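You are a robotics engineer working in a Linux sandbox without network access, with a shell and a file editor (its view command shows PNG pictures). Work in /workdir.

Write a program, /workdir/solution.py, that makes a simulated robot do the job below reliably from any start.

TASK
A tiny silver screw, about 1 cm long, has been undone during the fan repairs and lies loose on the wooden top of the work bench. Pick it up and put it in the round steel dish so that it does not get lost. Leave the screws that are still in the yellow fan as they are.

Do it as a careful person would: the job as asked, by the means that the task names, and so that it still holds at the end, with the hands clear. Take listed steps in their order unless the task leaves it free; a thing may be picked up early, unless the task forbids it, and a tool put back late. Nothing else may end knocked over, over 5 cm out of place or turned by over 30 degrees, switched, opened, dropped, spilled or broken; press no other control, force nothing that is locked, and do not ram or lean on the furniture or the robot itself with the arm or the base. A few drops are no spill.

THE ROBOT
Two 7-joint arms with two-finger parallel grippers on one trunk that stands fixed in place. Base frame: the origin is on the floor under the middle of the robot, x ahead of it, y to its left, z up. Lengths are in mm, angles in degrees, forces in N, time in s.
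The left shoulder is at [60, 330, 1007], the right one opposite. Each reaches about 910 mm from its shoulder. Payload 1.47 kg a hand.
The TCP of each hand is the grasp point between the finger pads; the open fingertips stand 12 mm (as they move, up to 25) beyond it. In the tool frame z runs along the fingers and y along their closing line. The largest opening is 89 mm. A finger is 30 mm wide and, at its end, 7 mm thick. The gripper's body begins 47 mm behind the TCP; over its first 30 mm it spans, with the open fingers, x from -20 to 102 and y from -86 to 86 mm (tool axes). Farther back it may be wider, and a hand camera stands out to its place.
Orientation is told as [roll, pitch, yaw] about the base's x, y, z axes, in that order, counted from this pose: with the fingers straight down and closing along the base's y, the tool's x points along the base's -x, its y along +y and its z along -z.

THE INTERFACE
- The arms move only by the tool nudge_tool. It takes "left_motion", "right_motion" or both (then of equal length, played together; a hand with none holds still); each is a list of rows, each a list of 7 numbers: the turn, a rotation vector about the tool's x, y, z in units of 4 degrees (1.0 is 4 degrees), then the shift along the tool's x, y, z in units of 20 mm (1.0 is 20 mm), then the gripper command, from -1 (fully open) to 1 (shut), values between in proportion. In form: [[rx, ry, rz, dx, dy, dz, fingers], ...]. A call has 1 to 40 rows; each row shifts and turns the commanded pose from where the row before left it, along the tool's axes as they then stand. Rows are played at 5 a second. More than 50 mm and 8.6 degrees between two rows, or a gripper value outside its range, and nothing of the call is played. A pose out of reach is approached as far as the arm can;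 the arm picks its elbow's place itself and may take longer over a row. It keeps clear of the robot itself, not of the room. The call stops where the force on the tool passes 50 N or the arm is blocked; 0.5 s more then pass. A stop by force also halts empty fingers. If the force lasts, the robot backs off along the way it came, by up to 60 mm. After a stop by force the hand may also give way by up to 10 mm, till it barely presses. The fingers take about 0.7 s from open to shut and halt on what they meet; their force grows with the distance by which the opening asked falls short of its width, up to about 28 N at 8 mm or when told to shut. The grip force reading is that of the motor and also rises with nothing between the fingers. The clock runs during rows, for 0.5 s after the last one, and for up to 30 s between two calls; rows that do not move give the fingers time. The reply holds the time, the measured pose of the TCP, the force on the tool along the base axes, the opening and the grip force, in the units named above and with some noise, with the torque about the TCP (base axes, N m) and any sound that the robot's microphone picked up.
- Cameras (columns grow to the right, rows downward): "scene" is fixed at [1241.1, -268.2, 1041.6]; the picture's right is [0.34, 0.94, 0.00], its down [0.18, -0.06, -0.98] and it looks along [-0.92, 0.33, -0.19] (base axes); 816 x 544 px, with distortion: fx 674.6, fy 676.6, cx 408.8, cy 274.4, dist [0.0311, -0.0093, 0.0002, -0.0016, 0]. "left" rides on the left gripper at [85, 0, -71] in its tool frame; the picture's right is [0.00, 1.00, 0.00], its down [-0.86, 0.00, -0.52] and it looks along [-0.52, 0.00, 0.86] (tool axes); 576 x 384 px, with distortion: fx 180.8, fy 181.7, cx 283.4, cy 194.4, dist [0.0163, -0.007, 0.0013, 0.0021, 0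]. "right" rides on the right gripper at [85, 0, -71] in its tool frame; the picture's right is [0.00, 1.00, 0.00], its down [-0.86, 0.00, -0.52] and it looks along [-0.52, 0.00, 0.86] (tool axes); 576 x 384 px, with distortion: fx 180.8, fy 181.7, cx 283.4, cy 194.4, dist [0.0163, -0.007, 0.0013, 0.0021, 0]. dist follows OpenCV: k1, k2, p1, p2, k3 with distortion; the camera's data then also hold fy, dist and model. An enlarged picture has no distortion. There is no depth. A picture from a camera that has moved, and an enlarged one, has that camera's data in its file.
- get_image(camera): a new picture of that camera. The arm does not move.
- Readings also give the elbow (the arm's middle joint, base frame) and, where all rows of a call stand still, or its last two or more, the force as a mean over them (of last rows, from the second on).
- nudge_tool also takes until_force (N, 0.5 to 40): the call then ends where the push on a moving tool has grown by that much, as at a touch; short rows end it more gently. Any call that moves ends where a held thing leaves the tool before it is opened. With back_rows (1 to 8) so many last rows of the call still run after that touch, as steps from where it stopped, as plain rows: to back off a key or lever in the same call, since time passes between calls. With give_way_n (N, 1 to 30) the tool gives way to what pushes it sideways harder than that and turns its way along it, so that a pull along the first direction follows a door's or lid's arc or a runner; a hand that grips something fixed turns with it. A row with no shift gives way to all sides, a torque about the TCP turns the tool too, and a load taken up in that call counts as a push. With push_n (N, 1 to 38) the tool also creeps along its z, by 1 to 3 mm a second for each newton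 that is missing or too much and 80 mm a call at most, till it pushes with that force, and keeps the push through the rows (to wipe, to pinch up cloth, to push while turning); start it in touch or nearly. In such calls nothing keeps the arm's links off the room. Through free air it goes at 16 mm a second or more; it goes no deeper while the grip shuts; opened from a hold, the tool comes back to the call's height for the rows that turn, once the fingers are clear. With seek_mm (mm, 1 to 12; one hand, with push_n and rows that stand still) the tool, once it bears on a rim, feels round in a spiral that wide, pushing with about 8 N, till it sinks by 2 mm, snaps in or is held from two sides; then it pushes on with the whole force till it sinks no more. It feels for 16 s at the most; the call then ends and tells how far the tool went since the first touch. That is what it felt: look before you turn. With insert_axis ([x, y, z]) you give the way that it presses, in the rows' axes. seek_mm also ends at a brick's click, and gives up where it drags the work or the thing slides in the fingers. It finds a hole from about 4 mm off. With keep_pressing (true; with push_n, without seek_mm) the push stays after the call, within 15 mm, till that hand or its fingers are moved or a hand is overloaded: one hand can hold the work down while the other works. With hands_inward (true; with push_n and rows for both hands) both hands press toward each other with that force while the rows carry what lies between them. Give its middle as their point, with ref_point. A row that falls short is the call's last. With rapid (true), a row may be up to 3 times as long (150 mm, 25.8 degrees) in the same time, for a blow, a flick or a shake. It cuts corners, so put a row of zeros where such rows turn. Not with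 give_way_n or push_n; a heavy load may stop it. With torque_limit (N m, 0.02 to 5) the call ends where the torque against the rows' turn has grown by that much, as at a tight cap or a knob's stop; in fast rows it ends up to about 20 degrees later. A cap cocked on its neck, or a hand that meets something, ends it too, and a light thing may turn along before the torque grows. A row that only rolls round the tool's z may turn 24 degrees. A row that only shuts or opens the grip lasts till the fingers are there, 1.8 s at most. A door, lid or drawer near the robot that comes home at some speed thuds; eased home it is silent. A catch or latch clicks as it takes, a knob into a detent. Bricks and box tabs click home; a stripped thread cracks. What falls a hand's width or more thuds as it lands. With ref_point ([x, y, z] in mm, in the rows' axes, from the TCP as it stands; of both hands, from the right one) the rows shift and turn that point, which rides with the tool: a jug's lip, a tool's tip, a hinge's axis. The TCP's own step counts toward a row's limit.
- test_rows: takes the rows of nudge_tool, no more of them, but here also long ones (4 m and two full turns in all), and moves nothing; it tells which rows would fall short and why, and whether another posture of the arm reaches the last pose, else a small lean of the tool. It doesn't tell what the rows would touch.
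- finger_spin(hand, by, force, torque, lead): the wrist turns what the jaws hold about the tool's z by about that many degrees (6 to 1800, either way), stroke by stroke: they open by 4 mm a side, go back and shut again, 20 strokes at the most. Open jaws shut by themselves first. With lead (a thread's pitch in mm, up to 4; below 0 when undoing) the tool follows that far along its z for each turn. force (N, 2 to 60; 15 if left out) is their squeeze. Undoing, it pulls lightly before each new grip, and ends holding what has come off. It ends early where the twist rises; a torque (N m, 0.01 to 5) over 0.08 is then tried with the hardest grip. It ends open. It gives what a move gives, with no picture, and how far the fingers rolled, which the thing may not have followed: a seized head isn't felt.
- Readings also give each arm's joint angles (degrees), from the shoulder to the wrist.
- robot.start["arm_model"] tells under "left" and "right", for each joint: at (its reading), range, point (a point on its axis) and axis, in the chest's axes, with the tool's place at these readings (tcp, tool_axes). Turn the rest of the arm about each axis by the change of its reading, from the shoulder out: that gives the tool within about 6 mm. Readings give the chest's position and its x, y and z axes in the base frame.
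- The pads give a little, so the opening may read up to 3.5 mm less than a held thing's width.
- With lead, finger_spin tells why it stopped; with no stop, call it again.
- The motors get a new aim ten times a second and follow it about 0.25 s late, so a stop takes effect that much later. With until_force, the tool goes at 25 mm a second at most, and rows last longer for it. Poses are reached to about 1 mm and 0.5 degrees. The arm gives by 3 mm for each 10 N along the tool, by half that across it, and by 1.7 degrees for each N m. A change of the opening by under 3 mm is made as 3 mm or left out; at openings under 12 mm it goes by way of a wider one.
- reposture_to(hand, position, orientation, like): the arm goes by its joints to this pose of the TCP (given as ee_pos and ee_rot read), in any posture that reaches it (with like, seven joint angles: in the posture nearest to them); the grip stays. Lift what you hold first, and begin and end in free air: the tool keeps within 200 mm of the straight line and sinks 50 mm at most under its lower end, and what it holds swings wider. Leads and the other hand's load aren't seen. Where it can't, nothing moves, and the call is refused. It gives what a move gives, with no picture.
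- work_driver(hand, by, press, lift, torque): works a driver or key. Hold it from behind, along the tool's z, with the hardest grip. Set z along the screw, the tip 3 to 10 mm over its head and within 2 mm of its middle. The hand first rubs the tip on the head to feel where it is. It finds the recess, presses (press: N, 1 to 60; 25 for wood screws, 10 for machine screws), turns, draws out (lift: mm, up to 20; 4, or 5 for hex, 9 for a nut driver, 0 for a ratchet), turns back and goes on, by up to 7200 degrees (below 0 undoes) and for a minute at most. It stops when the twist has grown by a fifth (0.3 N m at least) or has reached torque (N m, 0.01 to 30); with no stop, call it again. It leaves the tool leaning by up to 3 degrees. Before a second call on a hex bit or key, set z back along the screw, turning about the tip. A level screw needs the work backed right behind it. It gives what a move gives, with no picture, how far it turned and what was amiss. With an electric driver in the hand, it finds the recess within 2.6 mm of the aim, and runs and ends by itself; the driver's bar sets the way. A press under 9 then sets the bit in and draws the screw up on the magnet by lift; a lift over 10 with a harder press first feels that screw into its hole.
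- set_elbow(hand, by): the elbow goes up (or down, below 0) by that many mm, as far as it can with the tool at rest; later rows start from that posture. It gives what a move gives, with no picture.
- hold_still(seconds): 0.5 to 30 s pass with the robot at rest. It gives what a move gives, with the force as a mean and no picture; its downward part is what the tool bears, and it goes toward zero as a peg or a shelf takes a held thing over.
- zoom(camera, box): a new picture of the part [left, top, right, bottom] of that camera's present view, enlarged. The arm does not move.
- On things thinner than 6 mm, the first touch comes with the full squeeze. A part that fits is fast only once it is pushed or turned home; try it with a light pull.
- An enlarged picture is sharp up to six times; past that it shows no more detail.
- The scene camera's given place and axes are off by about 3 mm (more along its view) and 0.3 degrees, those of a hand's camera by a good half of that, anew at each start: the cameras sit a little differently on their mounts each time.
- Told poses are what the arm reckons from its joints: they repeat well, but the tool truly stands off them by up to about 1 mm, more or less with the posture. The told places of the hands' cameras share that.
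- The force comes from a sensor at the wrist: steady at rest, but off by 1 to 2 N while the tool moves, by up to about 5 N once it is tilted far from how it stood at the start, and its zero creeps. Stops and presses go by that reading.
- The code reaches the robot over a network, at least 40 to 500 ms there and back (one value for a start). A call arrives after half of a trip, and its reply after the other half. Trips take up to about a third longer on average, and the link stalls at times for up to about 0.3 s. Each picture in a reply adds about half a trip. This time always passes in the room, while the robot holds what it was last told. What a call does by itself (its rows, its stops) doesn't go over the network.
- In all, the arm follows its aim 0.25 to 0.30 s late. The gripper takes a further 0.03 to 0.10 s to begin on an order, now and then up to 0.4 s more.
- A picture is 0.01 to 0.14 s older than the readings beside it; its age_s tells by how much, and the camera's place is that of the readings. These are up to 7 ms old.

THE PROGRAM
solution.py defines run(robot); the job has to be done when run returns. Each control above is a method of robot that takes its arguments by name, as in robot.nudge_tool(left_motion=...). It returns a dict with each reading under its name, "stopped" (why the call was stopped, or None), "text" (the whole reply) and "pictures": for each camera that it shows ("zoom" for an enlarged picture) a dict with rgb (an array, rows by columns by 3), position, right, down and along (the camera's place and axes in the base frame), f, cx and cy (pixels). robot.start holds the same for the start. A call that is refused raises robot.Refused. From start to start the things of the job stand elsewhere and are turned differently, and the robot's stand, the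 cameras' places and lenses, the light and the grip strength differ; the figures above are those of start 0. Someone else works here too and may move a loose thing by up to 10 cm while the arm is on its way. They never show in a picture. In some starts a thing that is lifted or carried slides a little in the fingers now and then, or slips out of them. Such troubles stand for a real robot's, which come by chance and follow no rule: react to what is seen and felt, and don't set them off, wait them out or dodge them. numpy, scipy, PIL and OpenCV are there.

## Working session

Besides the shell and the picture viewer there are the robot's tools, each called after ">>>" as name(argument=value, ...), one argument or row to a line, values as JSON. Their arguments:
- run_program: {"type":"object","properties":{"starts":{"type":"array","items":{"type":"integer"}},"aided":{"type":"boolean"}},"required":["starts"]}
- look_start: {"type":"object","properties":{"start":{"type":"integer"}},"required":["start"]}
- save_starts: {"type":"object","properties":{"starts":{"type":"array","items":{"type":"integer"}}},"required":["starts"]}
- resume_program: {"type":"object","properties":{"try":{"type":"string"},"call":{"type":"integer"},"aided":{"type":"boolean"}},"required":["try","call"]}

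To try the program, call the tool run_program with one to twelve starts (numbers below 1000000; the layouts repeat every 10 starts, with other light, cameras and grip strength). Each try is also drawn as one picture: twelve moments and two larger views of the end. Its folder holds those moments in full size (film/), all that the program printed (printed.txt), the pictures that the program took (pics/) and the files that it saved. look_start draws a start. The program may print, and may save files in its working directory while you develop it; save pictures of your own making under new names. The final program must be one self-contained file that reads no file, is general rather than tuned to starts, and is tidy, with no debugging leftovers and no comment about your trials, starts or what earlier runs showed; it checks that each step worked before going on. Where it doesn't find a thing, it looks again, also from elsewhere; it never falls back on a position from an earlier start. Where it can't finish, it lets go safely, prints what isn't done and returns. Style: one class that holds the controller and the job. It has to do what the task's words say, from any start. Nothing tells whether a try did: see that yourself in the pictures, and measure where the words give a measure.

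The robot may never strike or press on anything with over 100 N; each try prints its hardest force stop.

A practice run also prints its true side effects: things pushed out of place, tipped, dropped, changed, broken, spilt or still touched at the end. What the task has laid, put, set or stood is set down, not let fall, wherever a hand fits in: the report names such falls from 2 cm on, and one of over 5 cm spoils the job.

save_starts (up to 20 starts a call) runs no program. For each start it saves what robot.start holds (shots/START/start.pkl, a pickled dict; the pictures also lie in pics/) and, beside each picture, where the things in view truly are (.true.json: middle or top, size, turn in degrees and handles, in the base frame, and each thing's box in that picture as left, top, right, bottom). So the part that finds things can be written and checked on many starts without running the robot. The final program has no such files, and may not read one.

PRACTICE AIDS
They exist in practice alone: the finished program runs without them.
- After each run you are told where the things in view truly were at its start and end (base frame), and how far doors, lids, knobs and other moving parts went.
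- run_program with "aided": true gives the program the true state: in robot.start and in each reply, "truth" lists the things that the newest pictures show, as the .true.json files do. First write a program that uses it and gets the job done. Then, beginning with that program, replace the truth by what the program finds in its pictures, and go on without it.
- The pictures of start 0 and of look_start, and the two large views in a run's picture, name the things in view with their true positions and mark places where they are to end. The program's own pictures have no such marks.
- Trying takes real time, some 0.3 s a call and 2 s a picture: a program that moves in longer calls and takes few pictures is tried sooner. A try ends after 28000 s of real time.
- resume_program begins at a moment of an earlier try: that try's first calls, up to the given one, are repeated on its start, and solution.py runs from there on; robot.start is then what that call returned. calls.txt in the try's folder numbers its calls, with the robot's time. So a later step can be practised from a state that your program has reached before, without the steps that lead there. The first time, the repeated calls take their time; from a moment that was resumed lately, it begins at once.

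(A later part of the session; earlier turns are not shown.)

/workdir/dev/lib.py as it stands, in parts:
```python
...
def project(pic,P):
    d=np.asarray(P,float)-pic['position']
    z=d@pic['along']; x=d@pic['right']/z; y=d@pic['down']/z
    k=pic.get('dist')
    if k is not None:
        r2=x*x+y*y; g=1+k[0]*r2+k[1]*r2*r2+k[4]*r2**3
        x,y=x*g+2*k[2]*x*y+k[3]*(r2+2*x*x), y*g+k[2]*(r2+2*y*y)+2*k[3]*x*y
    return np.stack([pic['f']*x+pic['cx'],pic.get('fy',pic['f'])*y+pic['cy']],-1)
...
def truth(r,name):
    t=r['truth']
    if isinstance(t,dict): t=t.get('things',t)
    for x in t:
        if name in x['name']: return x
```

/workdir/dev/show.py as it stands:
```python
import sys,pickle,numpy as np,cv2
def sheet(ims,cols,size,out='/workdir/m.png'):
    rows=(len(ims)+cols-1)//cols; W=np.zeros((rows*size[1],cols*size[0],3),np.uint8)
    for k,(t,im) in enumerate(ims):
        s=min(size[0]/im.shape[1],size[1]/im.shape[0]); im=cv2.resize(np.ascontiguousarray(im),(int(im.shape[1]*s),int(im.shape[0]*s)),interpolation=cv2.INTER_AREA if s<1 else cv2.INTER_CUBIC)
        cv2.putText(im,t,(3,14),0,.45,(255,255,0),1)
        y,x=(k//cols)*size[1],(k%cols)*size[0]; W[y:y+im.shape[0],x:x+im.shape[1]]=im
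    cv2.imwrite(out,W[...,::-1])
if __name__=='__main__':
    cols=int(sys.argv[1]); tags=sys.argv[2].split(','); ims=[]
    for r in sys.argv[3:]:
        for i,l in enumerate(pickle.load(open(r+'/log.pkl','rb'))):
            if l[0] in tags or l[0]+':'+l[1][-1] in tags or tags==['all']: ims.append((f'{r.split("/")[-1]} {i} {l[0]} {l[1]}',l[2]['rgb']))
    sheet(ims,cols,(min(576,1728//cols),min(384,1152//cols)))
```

View /workdir/m0.png

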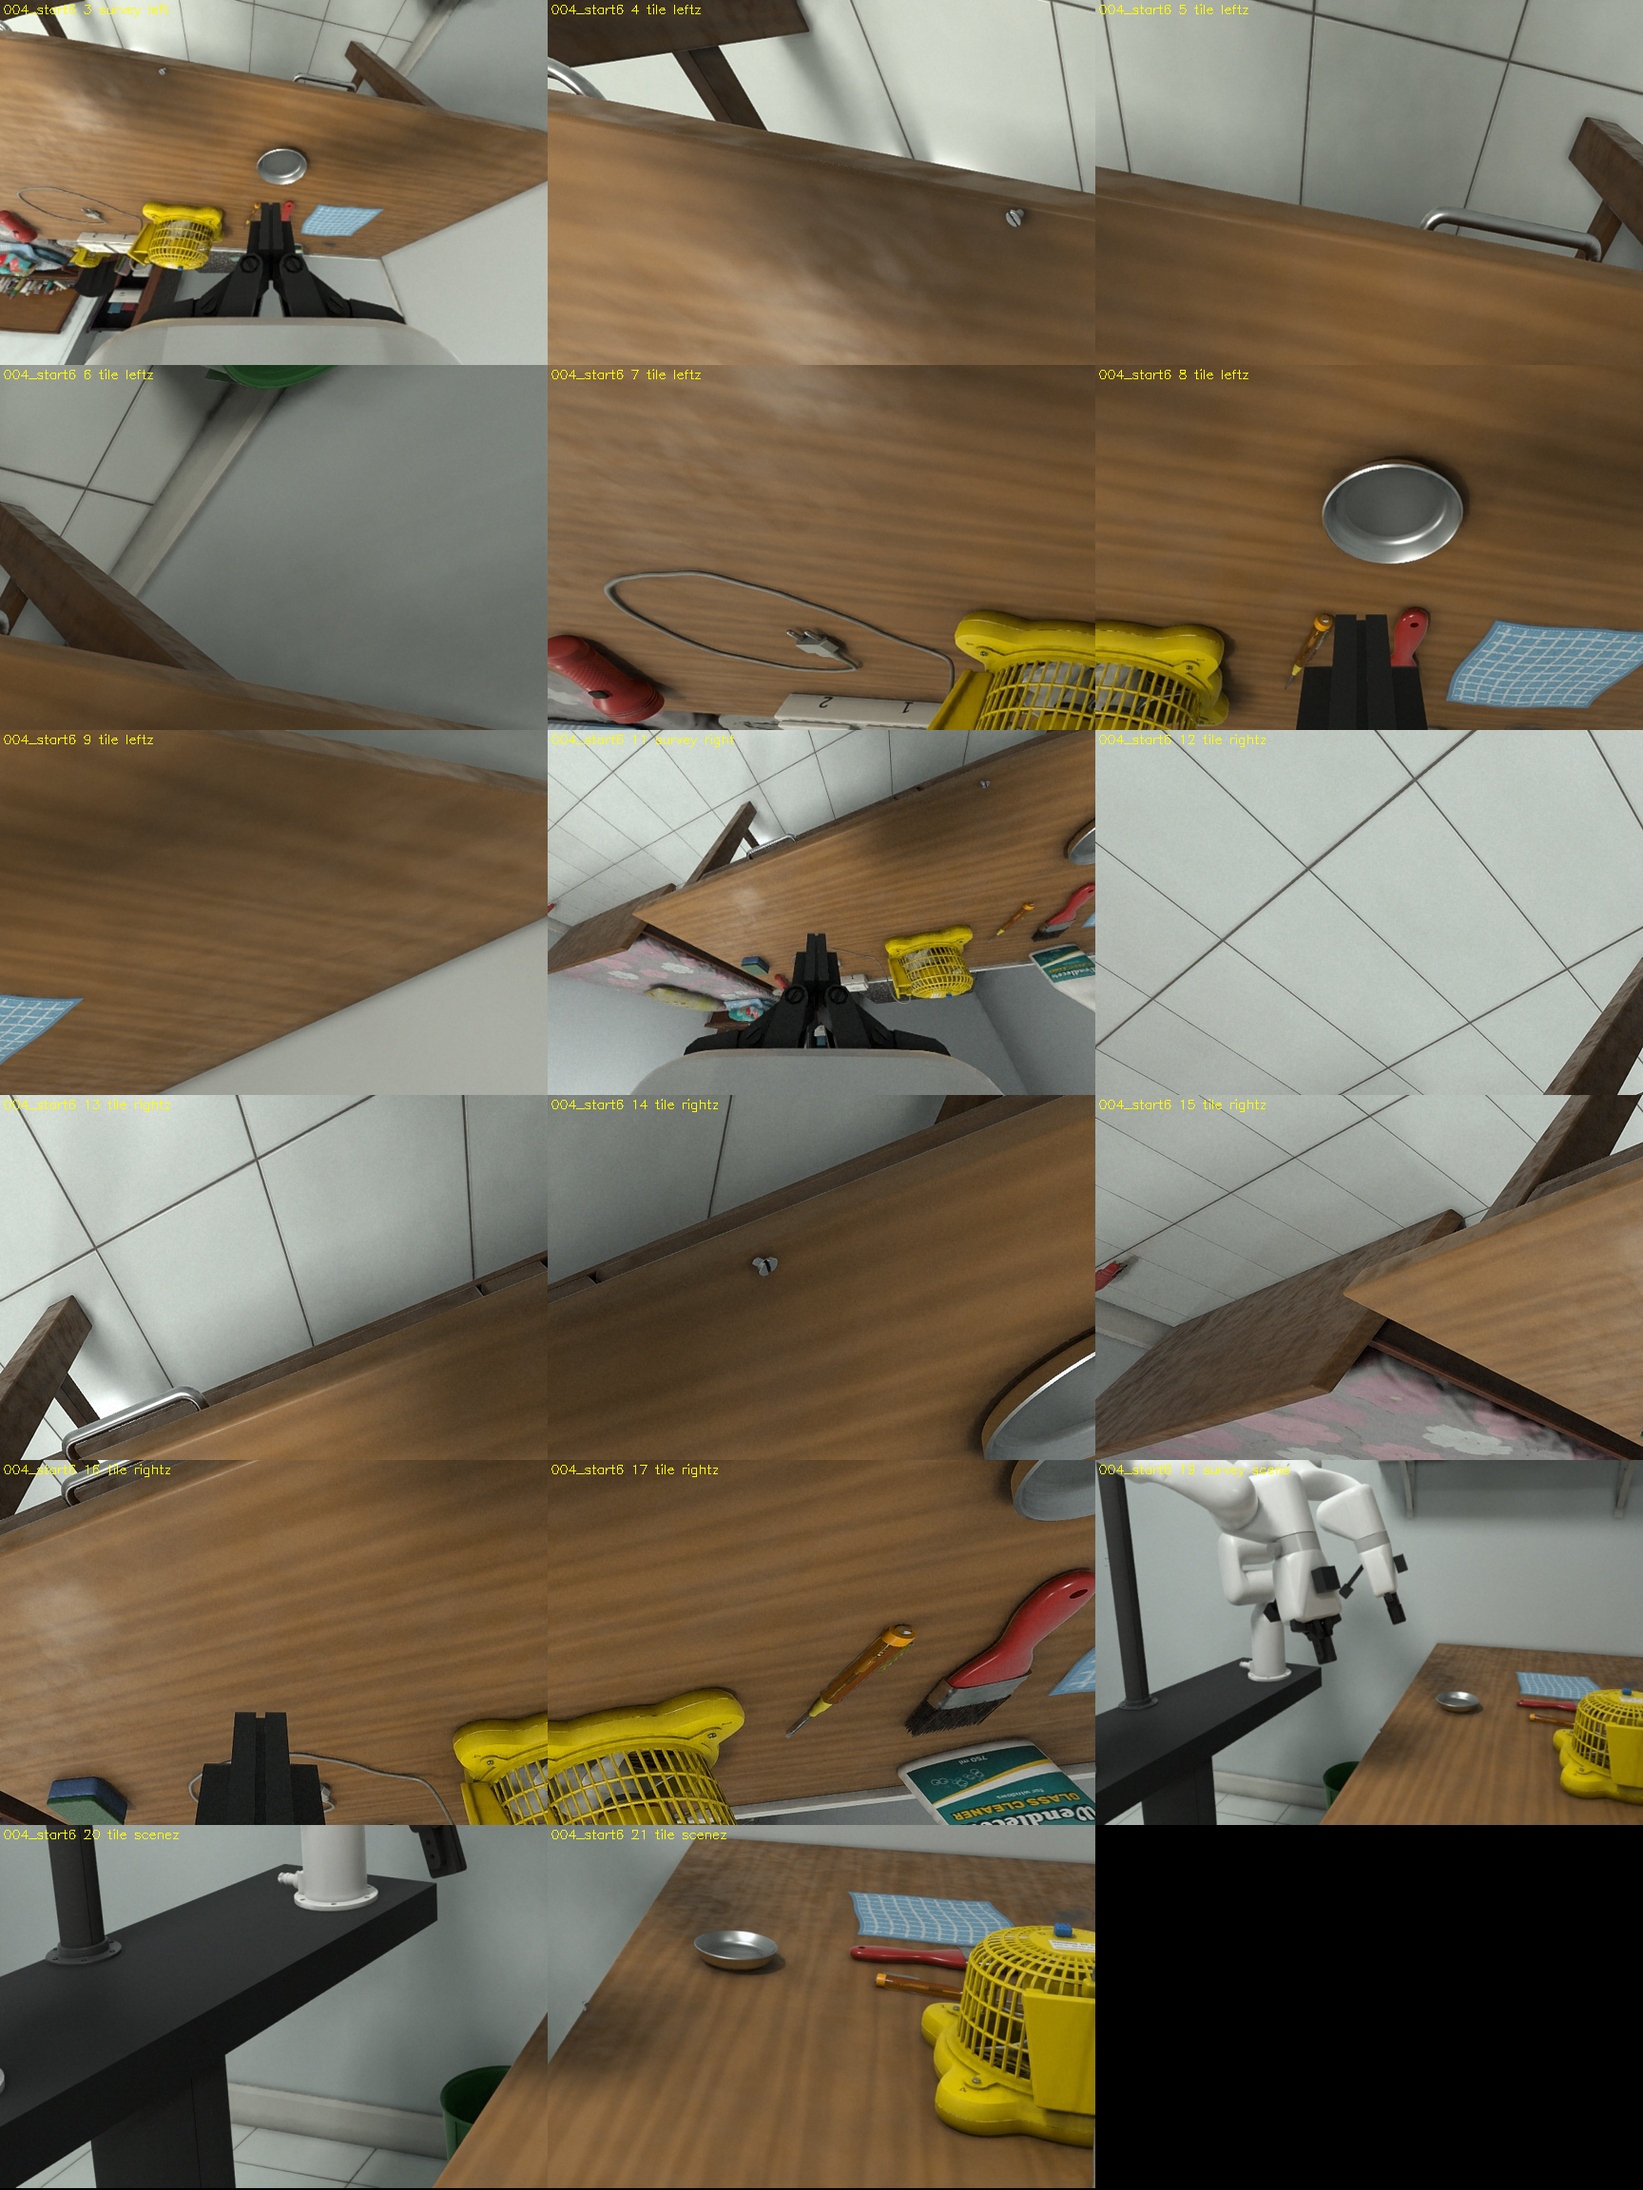

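View /workdir/m.png

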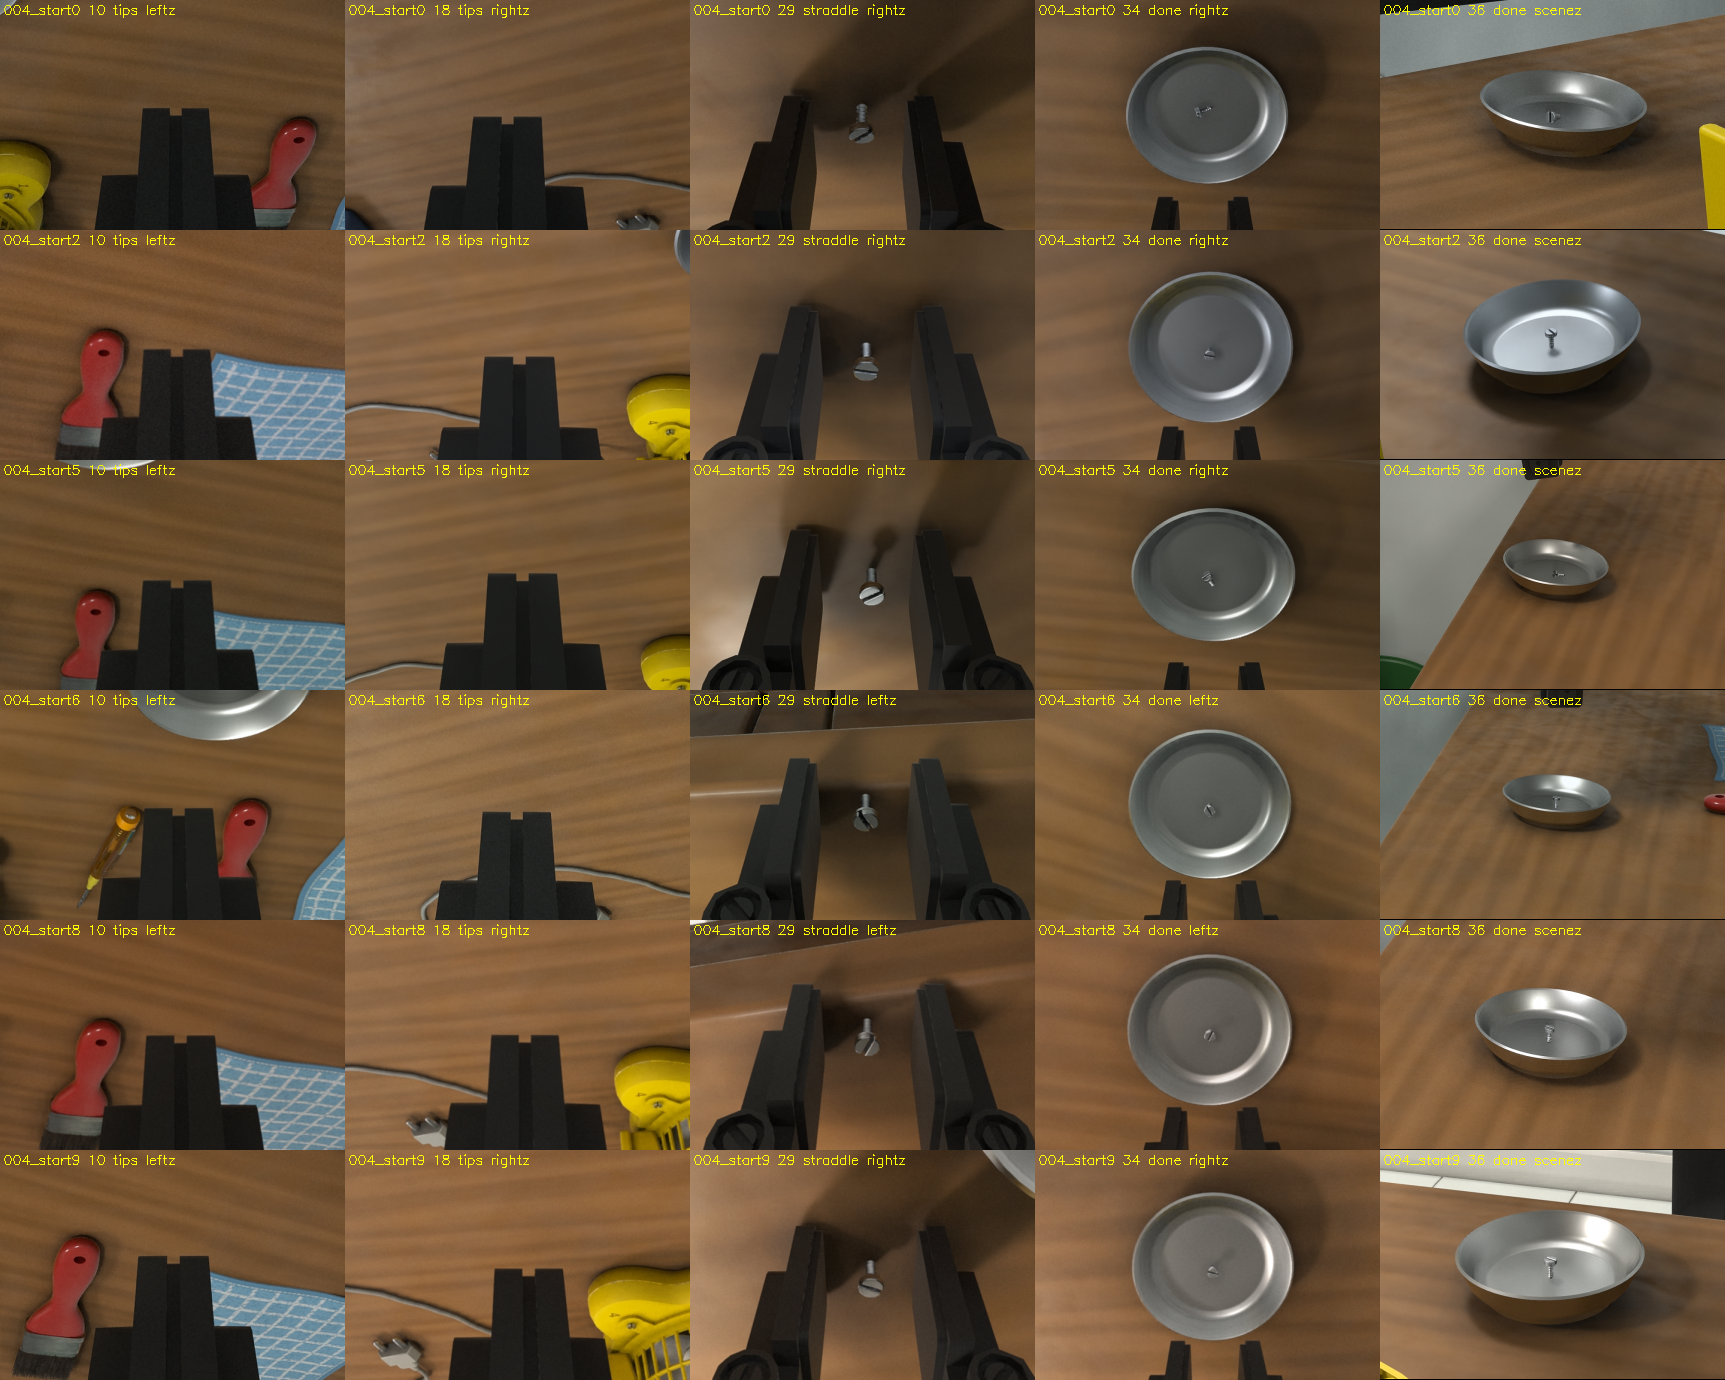

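```bash
cd /workdir/dev; cat > feat.py <<'EOF'
import glob,pickle
from lib import *
from show import sheet
ims=[]
for r in sorted(glob.glob('../runs/004_*')):
    log=pickle.load(open(r+'/log.pkl','rb')); S=np.array(truth(log[0][3],'spare fan')['centre'])+[0,0,2]
    for i,l in enumerate(log):
        if l[0] not in('tile',): continue
        p=l[2]; u,v=project(p,S); H,W=p['rgb'].shape[:2]
        if not(5<u<W-5 and 5<v<H-5): continue
        sc=p['f']/((S-p['position'])@p['along'])
        L=np.log(cv2.GaussianBlur(p['rgb'].astype(np.float32),(0,0),max(.8,.5*sc))+4)
        warm=L[...,0]-L[...,2]; k=int(18*sc)|1
        cl=cv2.morphologyEx(warm,cv2.MORPH_CLOSE,np.ones((k,k)))
        g=(cl-warm)/np.maximum(cl,.3)
        n=int(20*sc)
        crop=lambda a:cv2.resize(cv2.getRectSubPix(a,(2*n,2*n),(u,v)),(140,140),interpolation=cv2.INTER_NEAREST)
        G=np.clip(crop(g)*255,0,255).astype(np.uint8)
        ims.append((f'{r[-2:]} {l[1]} {sc:.1f} {cl[int(v),int(u)]:.2f} {crop(warm)[50:90,50:90].min():.2f}',np.hstack([crop(p['rgb']),np.dstack([G]*3)])))
sheet(ims,6,(280,140))
EOF
python3 feat.py
```

```text
(no output)
```

View /workdir/m.png

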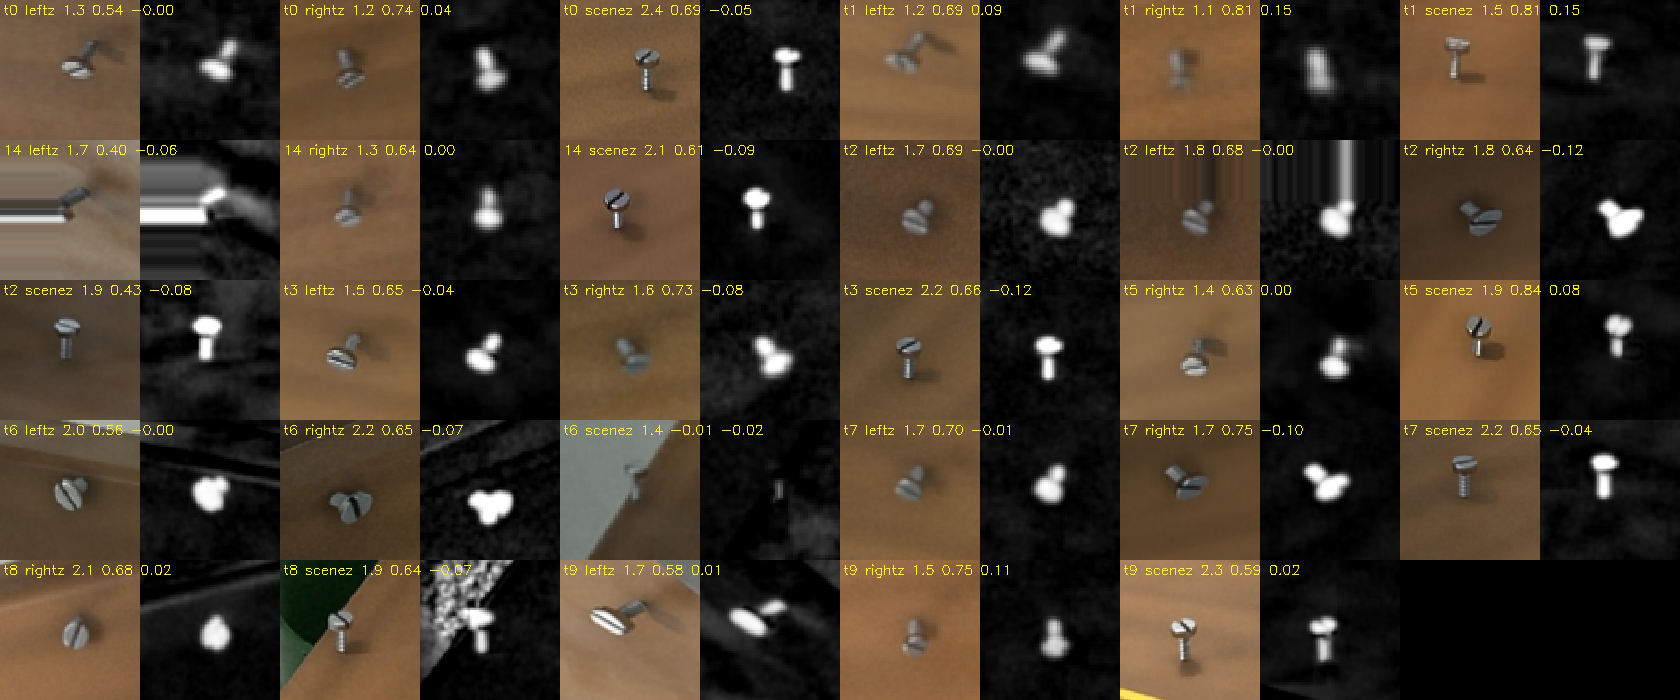

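```bash
cd /workdir/dev; cat > col.py <<'EOF'
import glob,pickle,json
from lib import *
def lg(p,s=.8): return np.log(cv2.GaussianBlur(p['rgb'].astype(np.float32),(0,0),s)+4)
for r in sorted(glob.glob('../runs/004_*')):
    log=pickle.load(open(r+'/log.pkl','rb'))
    D=np.array(truth(log[0][3],'dish')['centre'])
    for l in log:
        if l[0]!='survey': continue
        p=l[2]; L=lg(p); H,W=L.shape[:2]
        X,Y=np.meshgrid(np.arange(610,780,4.),np.arange(-450,450,4.)); P=np.dstack([X,Y,X*0+760]).reshape(-1,3); P=P[np.linalg.norm(P[:,:2]-D[:2],axis=1)>140]
        uv=project(p,P); ok=(uv[:,0]>0)&(uv[:,0]<W-1)&(uv[:,1]>0)&(uv[:,1]<(200 if l[1]!='scene' else H-1))&((P-p['position'])@p['along']>30); uv=uv[ok].astype(int)
        c=L[uv[:,1],uv[:,0]]; rg=c[:,0]-c[:,1]; gb=c[:,1]-c[:,2]
        RG=L[...,0]-L[...,1]; GB=L[...,1]-L[...,2]; y=(GB>.9)&(L[...,0]>4.3)
        f=lambda a:np.percentile(a,[1,10,50,99]).round(2) if len(a) else None
        print(r[-2:],l[1][:2],'wood rg',f(rg),'gb',f(gb),'yellow rg',f(RG[y]),'gb',f(GB[y]))
EOF
python3 col.py
```

```text
t0 le wood rg [0.1  0.13 0.2  0.31] gb [0.1  0.15 0.24 0.49] yellow rg [0.1  0.12 0.15 0.26] gb [0.92 1.07 1.73 3.11]
t0 ri wood rg [0.11 0.16 0.28 0.32] gb [0.1  0.17 0.38 0.48] yellow rg [0.11 0.13 0.16 0.41] gb [0.91 1.05 1.8  3.06]
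t0 sc wood rg [0.01 0.12 0.25 0.29] gb [0.08 0.31 0.36 2.36] yellow rg [0.11 0.12 0.15 0.21] gb [0.95 1.23 2.85 3.57]
t1 le wood rg [0.18 0.22 0.27 0.34] gb [0.22 0.28 0.36 0.53] yellow rg [0.12 0.14 0.17 0.29] gb [0.92 1.09 1.88 3.43]
t1 ri wood rg [0.19 0.26 0.33 0.37] gb [0.21 0.32 0.46 0.57] yellow rg [0.14 0.17 0.19 0.42] gb [0.92 1.08 1.86 3.39]
t1 sc wood rg [0.18 0.29 0.34 0.37] gb [0.19 0.33 0.44 0.49] yellow rg [0.17 0.19 0.23 0.55] gb [0.93 1.2  2.13 3.41]
14 le wood rg [0.06 0.11 0.26 0.31] gb [0.08 0.15 0.39 0.5 ] yellow rg [0.09 0.11 0.13 0.23] gb [0.92 1.06 1.75 2.99]
14 ri wood rg [0.11 0.16 0.29 0.34] gb [0.1  0.17 0.36 0.45] yellow rg [0.12 0.14 0.17 0.31] gb [0.91 1.03 1.67 3.15]
14 sc wood rg [0.25 0.28 0.3  0.5 ] gb [-0.01  0.26  0.3   0.37] yellow rg [0.13 0.15 0.17 0.26] gb [0.95 1.28 2.04 3.6 ]
t2 le wood rg [0.25 0.28 0.34 0.38] gb [0.25 0.3  0.44 0.53] yellow rg [0.15 0.17 0.19 0.31] gb [0.92 1.07 1.8  3.32]
t2 ri wood rg [0.17 0.24 0.29 0.32] gb [0.17 0.29 0.39 0.46] yellow rg [0.11 0.13 0.15 0.35] gb [0.92 1.05 1.71 3.22]
t2 sc wood rg [0.08 0.19 0.21 0.25] gb [0.21 0.24 0.27 1.7 ] yellow rg [0.08 0.09 0.11 0.21] gb [0.91 0.95 1.18 2.54]
t3 le wood rg [0.13 0.17 0.25 0.31] gb [0.13 0.22 0.35 0.5 ] yellow rg [0.1  0.12 0.15 0.26] gb [0.92 1.07 1.67 3.29]
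t3 ri wood rg [0.11 0.18 0.24 0.27] gb [0.17 0.3  0.42 0.51] yellow rg [0.07 0.09 0.11 0.32] gb [0.92 1.04 1.69 3.39]
t3 sc wood rg [0.17 0.22 0.25 0.28] gb [0.23 0.33 0.39 0.45] yellow rg [0.09 0.09 0.11 0.47] gb [0.94 1.17 1.84 2.98]
t5 le wood rg [0.12 0.16 0.25 0.32] gb [0.15 0.22 0.36 0.54] yellow rg [0.11 0.13 0.15 0.26] gb [0.92 1.09 1.77 3.23]
t5 ri wood rg [0.13 0.19 0.29 0.32] gb [0.17 0.28 0.46 0.56] yellow rg [0.11 0.13 0.16 0.35] gb [0.91 1.06 1.75 3.15]
t5 sc wood rg [0.25 0.3  0.32 0.35] gb [0.33 0.41 0.47 0.53] yellow rg [0.15 0.17 0.19 0.54] gb [0.94 1.28 2.49 3.84]
t6 le wood rg [0.15 0.19 0.25 0.31] gb [0.21 0.28 0.37 0.52] yellow rg [0.1  0.13 0.15 0.28] gb [0.92 1.09 1.87 3.34]
t6 ri wood rg [0.15 0.21 0.28 0.32] gb [0.21 0.31 0.44 0.55] yellow rg [0.09 0.12 0.14 0.45] gb [0.92 1.07 1.85 3.22]
t6 sc wood rg [0.18 0.24 0.27 0.31] gb [0.24 0.35 0.43 0.5 ] yellow rg [0.1  0.12 0.15 0.48] gb [0.95 1.35 2.47 3.53]
t7 le wood rg [0.13 0.17 0.25 0.31] gb [0.14 0.22 0.36 0.52] yellow rg [0.1  0.13 0.15 0.26] gb [0.92 1.08 1.78 3.41]
t7 ri wood rg [0.14 0.21 0.28 0.31] gb [0.17 0.28 0.42 0.51] yellow rg [0.1  0.12 0.15 0.34] gb [0.91 1.05 1.74 3.24]
t7 sc wood rg [0.18 0.22 0.26 0.29] gb [0.23 0.3  0.36 0.42] yellow rg None gb None
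t8 le wood rg [0.2  0.25 0.36 0.4 ] gb [0.22 0.28 0.48 0.57] yellow rg [0.17 0.19 0.22 0.34] gb [0.93 1.1  1.85 3.25]
t8 ri wood rg [0.17 0.25 0.33 0.35] gb [0.19 0.3  0.44 0.5 ] yellow rg [0.15 0.17 0.19 0.35] gb [0.92 1.06 1.73 3.32]
t8 sc wood rg [0.2  0.25 0.29 0.33] gb [0.24 0.31 0.38 0.48] yellow rg [0.14 0.15 0.17 0.53] gb [0.94 1.28 2.18 3.79]
t9 le wood rg [0.2  0.24 0.33 0.37] gb [0.23 0.31 0.46 0.57] yellow rg [0.12 0.15 0.18 0.31] gb [0.92 1.08 1.79 3.27]
t9 ri wood rg [0.22 0.28 0.34 0.37] gb [0.23 0.33 0.45 0.53] yellow rg [0.16 0.17 0.2  0.34] gb [0.91 1.04 1.65 3.38]
t9 sc wood rg [0.11 0.14 0.26 0.31] gb [0.28 0.32 0.38 2.52] yellow rg [0.12 0.13 0.16 0.28] gb [0.91 0.96 1.21 2.85]
```

```bash
cd /workdir; ls; ls dev runs; cat dev/lib.py; cat dev/e3.py
```

```text
dev
m.png
m0.png
m1.png
m2.png
m3.png
pics
runs
shots
solution.py
start0
dev:
col.py
e1.py
e2.py
e3.py
feat.py
geo.py
kin.py
lib.py
mont.py
show.py
sweep.py

runs:
002_start4
003_start4
004_start0
004_start1
004_start14
004_start2
004_start3
004_start5
004_start6
004_start7
004_start8
004_start9
import numpy as np, cv2, pickle
from scipy.spatial.transform import Rotation as Rot
R0=np.diag([-1.,1.,-1.])
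def orient(yaw=0,lean=0):
    return Rot.from_euler('ZY',[yaw,-lean],degrees=True).as_matrix()@R0
def project(pic,P):
    d=np.asarray(P,float)-pic['position']
    z=d@pic['along']; x=d@pic['right']/z; y=d@pic['down']/z
    k=pic.get('dist')
    if k is not None:
        r2=x*x+y*y; g=1+k[0]*r2+k[1]*r2*r2+k[4]*r2**3
        x,y=x*g+2*k[2]*x*y+k[3]*(r2+2*x*x), y*g+k[2]*(r2+2*y*y)+2*k[3]*x*y
    return np.stack([pic['f']*x+pic['cx'],pic.get('fy',pic['f'])*y+pic['cy']],-1)
class Dev:
    def __init__(s,robot):
        s.r=robot; s.last=robot.start; s.grip={'left':-1,'right':-1}; s.log=[]
    def pose(s,h):
        return np.array(s.last[h+'_ee_pos']),Rot.from_euler('xyz',s.last[h+'_ee_rot'],degrees=True).as_matrix()@R0
    def rows(s,h,p1,R1,step=30,n=None):
        p0,Ra=s.pose(h)
        w=Rot.from_matrix(Ra.T@R1).as_rotvec()
        d=np.asarray(p1,float)-p0
        n=n or max(1,int(np.ceil(max(np.linalg.norm(d)/step,np.degrees(np.linalg.norm(w))/6))))
        out=[]
        for i in range(n):
            Ri=Ra@Rot.from_rotvec(w*i/n).as_matrix()
            out.append([*(np.degrees(w)/n/4),*(Ri.T@d/n/20),s.grip[h]])
        return [[float(v) for v in r] for r in out]
    def move(s,h,p1,R1,step=30,still=1,**kw):
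        rows=s.rows(h,p1,R1,step)+[[0]*6+[s.grip[h]]]*still
        s.last=s.r.nudge_tool(**{h+'_motion':rows},**kw)
        s.show(h,'move to %s'%np.round(p1,1))
        return s.last
    def jaws(s,h,w,n=2):
        s.grip[h]=float(np.clip(1-2*w/89,-1,1))
        s.last=s.r.nudge_tool(**{h+'_motion':[[0]*6+[s.grip[h]]]*n})
        s.show(h,'jaws %s'%w)
    def show(s,h,t):
        l=s.last
        print(t,'| t',l['time'],l[h+'_ee_pos'],l[h+'_ee_rot'],'F',l[h+'_force'],'w',l[h+'_grip_width'],l[h+'_grasp_force'],'stop',l['stopped'],list(l.get('pictures',{})))
    def img(s,cam,tag=''):
        r=s.r.get_image(camera=cam); p=r['pictures'][cam]; s.log.append((tag,cam,p,{k:v for k,v in r.items() if k!='pictures'})); return p
    def zoom(s,cam,box,tag=''):
        r=s.r.zoom(camera=cam,box=[int(b) for b in box]); p=r['pictures']['zoom']; s.log.append((tag,cam+'z',p,{k:v for k,v in r.items() if k!='pictures'})); return p
    def zoom_at(s,cam,pic,P,mag=6,tag=''):
        H,W=pic['rgb'].shape[:2]; u,v=project(pic,P); w,h=W/mag,H/mag
        l=np.clip(u-w/2,0,W-w); t=np.clip(v-h/2,0,H-h)
        return s.zoom(cam,[l,t,l+w,t+h],tag)
    def save(s):
        pickle.dump(s.log,open('log.pkl','wb'))
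def truth(r,name):
    t=r['truth']
    if isinstance(t,dict): t=t.get('things',t)
    for x in t:
        if name in x['name']: return x
TIP=25.0; HALF=15.0; GAP=26.0
class Col(Dev):
    def __init__(s,robot):
        super().__init__(robot); s.bench=760.; s.st={}
        s.sh={'left':np.array([60,330,1007.]),'right':np.array([60,-330,1007.])}
    def pose_of(s,h,st):
        x,y,ht,sw,lean=st
        yaw=np.degrees(np.arctan2(y-s.sh[h][1],x-s.sh[h][0]))+sw
        R=orient(yaw,lean); a=np.radians(abs(lean))
        inset=np.clip(2/max(np.tan(a),1e-3),3.5,HALF)
        ahead=np.sign(lean)*(TIP*np.sin(a)-HALF*np.cos(a)+inset)
        drop=TIP*np.cos(a)+HALF*np.sin(a)
        f=np.array([np.cos(np.radians(yaw)),np.sin(np.radians(yaw)),0])
        return np.array([x,y,s.bench+ht+drop])-ahead*f,R
    def slack(s,h,st):
        p,R=s.pose_of(h,st); v=p-246.7*R[:,2]-s.sh[h]; al=v@R[:,2]
        return 648.9-np.hypot(al,np.linalg.norm(v-al*R[:,2])-76)
    def back(s,h,st,ht):
        p,R=s.pose_of(h,st); z=R[:,2]; d=z[:2]/z[2]*(ht-st[2])
        return np.array([st[0]+d[0],st[1]+d[1],ht,st[3],st[4]])
    def go(s,h,st,step=30,**kw):
        a=s.st[h]; st=np.array(st,float)
        n=int(np.ceil(max(np.linalg.norm(st[:3]-a[:3])/step,(abs(st[3]-a[3])+abs(st[4]-a[4])+np.linalg.norm(st[:2]-a[:2])/9)/7,1)))
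        poses=[s.pose_of(h,a+(st-a)*i/n) for i in range(1,n+1)]
        for k in range(0,n,39):
            p,R=s.pose(h); rows=[]
            for q,Q in poses[k:k+39]:
                rows.append([*(Rot.from_matrix(R.T@Q).as_rotvec(degrees=True)/4).tolist(),*(R.T@(q-p)/20).tolist(),s.grip[h]]); p,R=q,Q
            if not kw: rows.append([0]*6+[s.grip[h]])
            s.last=s.r.nudge_tool(**{h+'_motion':rows},**kw)
            if s.last['stopped']: break
        err=s.pose(h)[0]-poses[-1][0]
        s.st[h]=st+[*err,0,0] if s.last['stopped'] else st
        print(h,'go',st.round(1),'err',err.round(1),'slack',round(s.slack(h,st)),s.last[h+'_joint angles'],'w',s.last[h+'_grip_width'],(s.last['stopped'] or '')[:150],s.last['time'])
    def best(s,h,P):
        sg=1 if h=='left' else -1; o=[]
        for sw in range(25,336,10):
            for lean in range(-45,21,5):
                st=[P[0],P[1],0,sw,lean]
                if s.slack(h,st)>14 and s.slack(h,s.back(h,st,70))>14:
                    o.append((abs(lean)/10+abs(sw-s.st[h][3])/120,st))
        return min(o) if o else (99,None)
    def tr(s,n):
        r=s.r.get_image(camera='scene'); t=truth(r,n)
        return None if t is None else np.array(t['centre'])
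def run(robot):
    d=Col(robot)
    S=np.array(truth(robot.start,'fan screw')['centre']); D=np.array(truth(robot.start,'dish')['centre'])
    for c,p in robot.start['pictures'].items(): d.log.append(('start',c,p,{k:v for k,v in robot.start.items() if k!='pictures'}))
    for h,sg in(('left',1),('right',-1)):
        st=np.array([510,sg*175,200,180-sg*145,20.]); p,R=d.pose_of(h,st)
        d.last=robot.reposture_to(hand=h,position=p.tolist(),orientation=Rot.from_matrix(R@R0).as_euler('xyz',degrees=True).tolist(),like=[20,0,0,110,0,70,-145]); d.st[h]=st
        print(h,d.last[h+'_joint angles'],d.last['stopped'],d.last['time'])
        d.jaws(h,0)
    for h in('left','right'):
        p=d.img(h,'survey')
        for t in (0,120):
            for l in (0,186,372): d.zoom(h,[l,t,l+204,t+136],'tile')
        d.zoom(h,[235,180,331,244],'tips')
    p=d.img('scene','survey')
    for l in (0,396): d.zoom('scene',[l,264,l+420,544],'tile')
    h=min(('left','right'),key=lambda h:d.best(h,S)[0]+d.best(h,D)[0]); o='left' if h=='right' else 'right'
    d.go(o,[400,480*(1 if o=='left' else -1),260,d.st[o][3],0])
    d.jaws(h,GAP)
    for k in range(3):
        st=np.array(d.best(h,S)[1]); print('stance',h,st)
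        d.go(h,d.back(h,st,130)); p=d.img(h,'high')
        d.go(h,d.back(h,st,70)); p=d.img(h,'hover'); d.zoom_at(h,p,S,3,'hover')
        t=truth(d.log[-1][3],'fan screw') or truth(d.log[-2][3],'fan screw'); print(t)
        if t is None or np.linalg.norm(np.array(t['centre'])-S)<3: break
        S=np.array(t['centre']); print('MOVED',S)
    d.go(h,d.back(h,st,20),step=15); d.zoom_at(h,p,S,1,'near1'); p=d.img(h,'near'); d.zoom_at(h,p,S,4,'near')
    d.go(h,d.back(h,st,4),step=8)
    low=d.st[h].copy(); low=st+[0,0,-8,0,0]
    d.go(h,st+[0,0,4,0,0],step=8)
    d.go(h,low,step=2,until_force=2)
    d.go(h,d.st[h]+[0,0,1,0,0])
    p=d.img(h,'straddle'); d.zoom_at(h,p,S,4,'straddle')
    d.jaws(h,0)
    d.go(h,d.back(h,d.st[h],38),step=10); d.zoom(h,[211,170,355,266],'held')
    t=d.tr('dish'); D=D if t is None else t
    st=np.array(d.best(h,D)[1]); print('stance',h,st)
    d.go(h,d.back(h,st,38),step=20); p=d.img(h,'overdish'); d.zoom_at(h,p,D,1.6,'overdish')
    D2=np.array(truth(d.log[-1][3],'dish')['centre'])
    if np.linalg.norm(D2-D)>4:
        print('DISH MOVED',D2); D=D2; st=np.array(d.best(h,D)[1]); d.go(h,d.back(h,st,38),step=20)
    d.go(h,st+[0,0,14,0,0],step=8)
    d.go(h,st+[0,0,-8,0,0],step=2,until_force=2)
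    print('floor',d.st[h])
    d.go(h,d.st[h]+[0,0,1,0,0])
    d.jaws(h,18)
    d.go(h,d.back(h,d.st[h],110),step=12); p=d.img(h,'done'); d.zoom_at(h,p,D,3,'done')
    print(truth(d.log[-1][3],'fan screw'))
    p=d.img('scene','done'); d.zoom_at('scene',p,D,4,'done')
    d.save()
```

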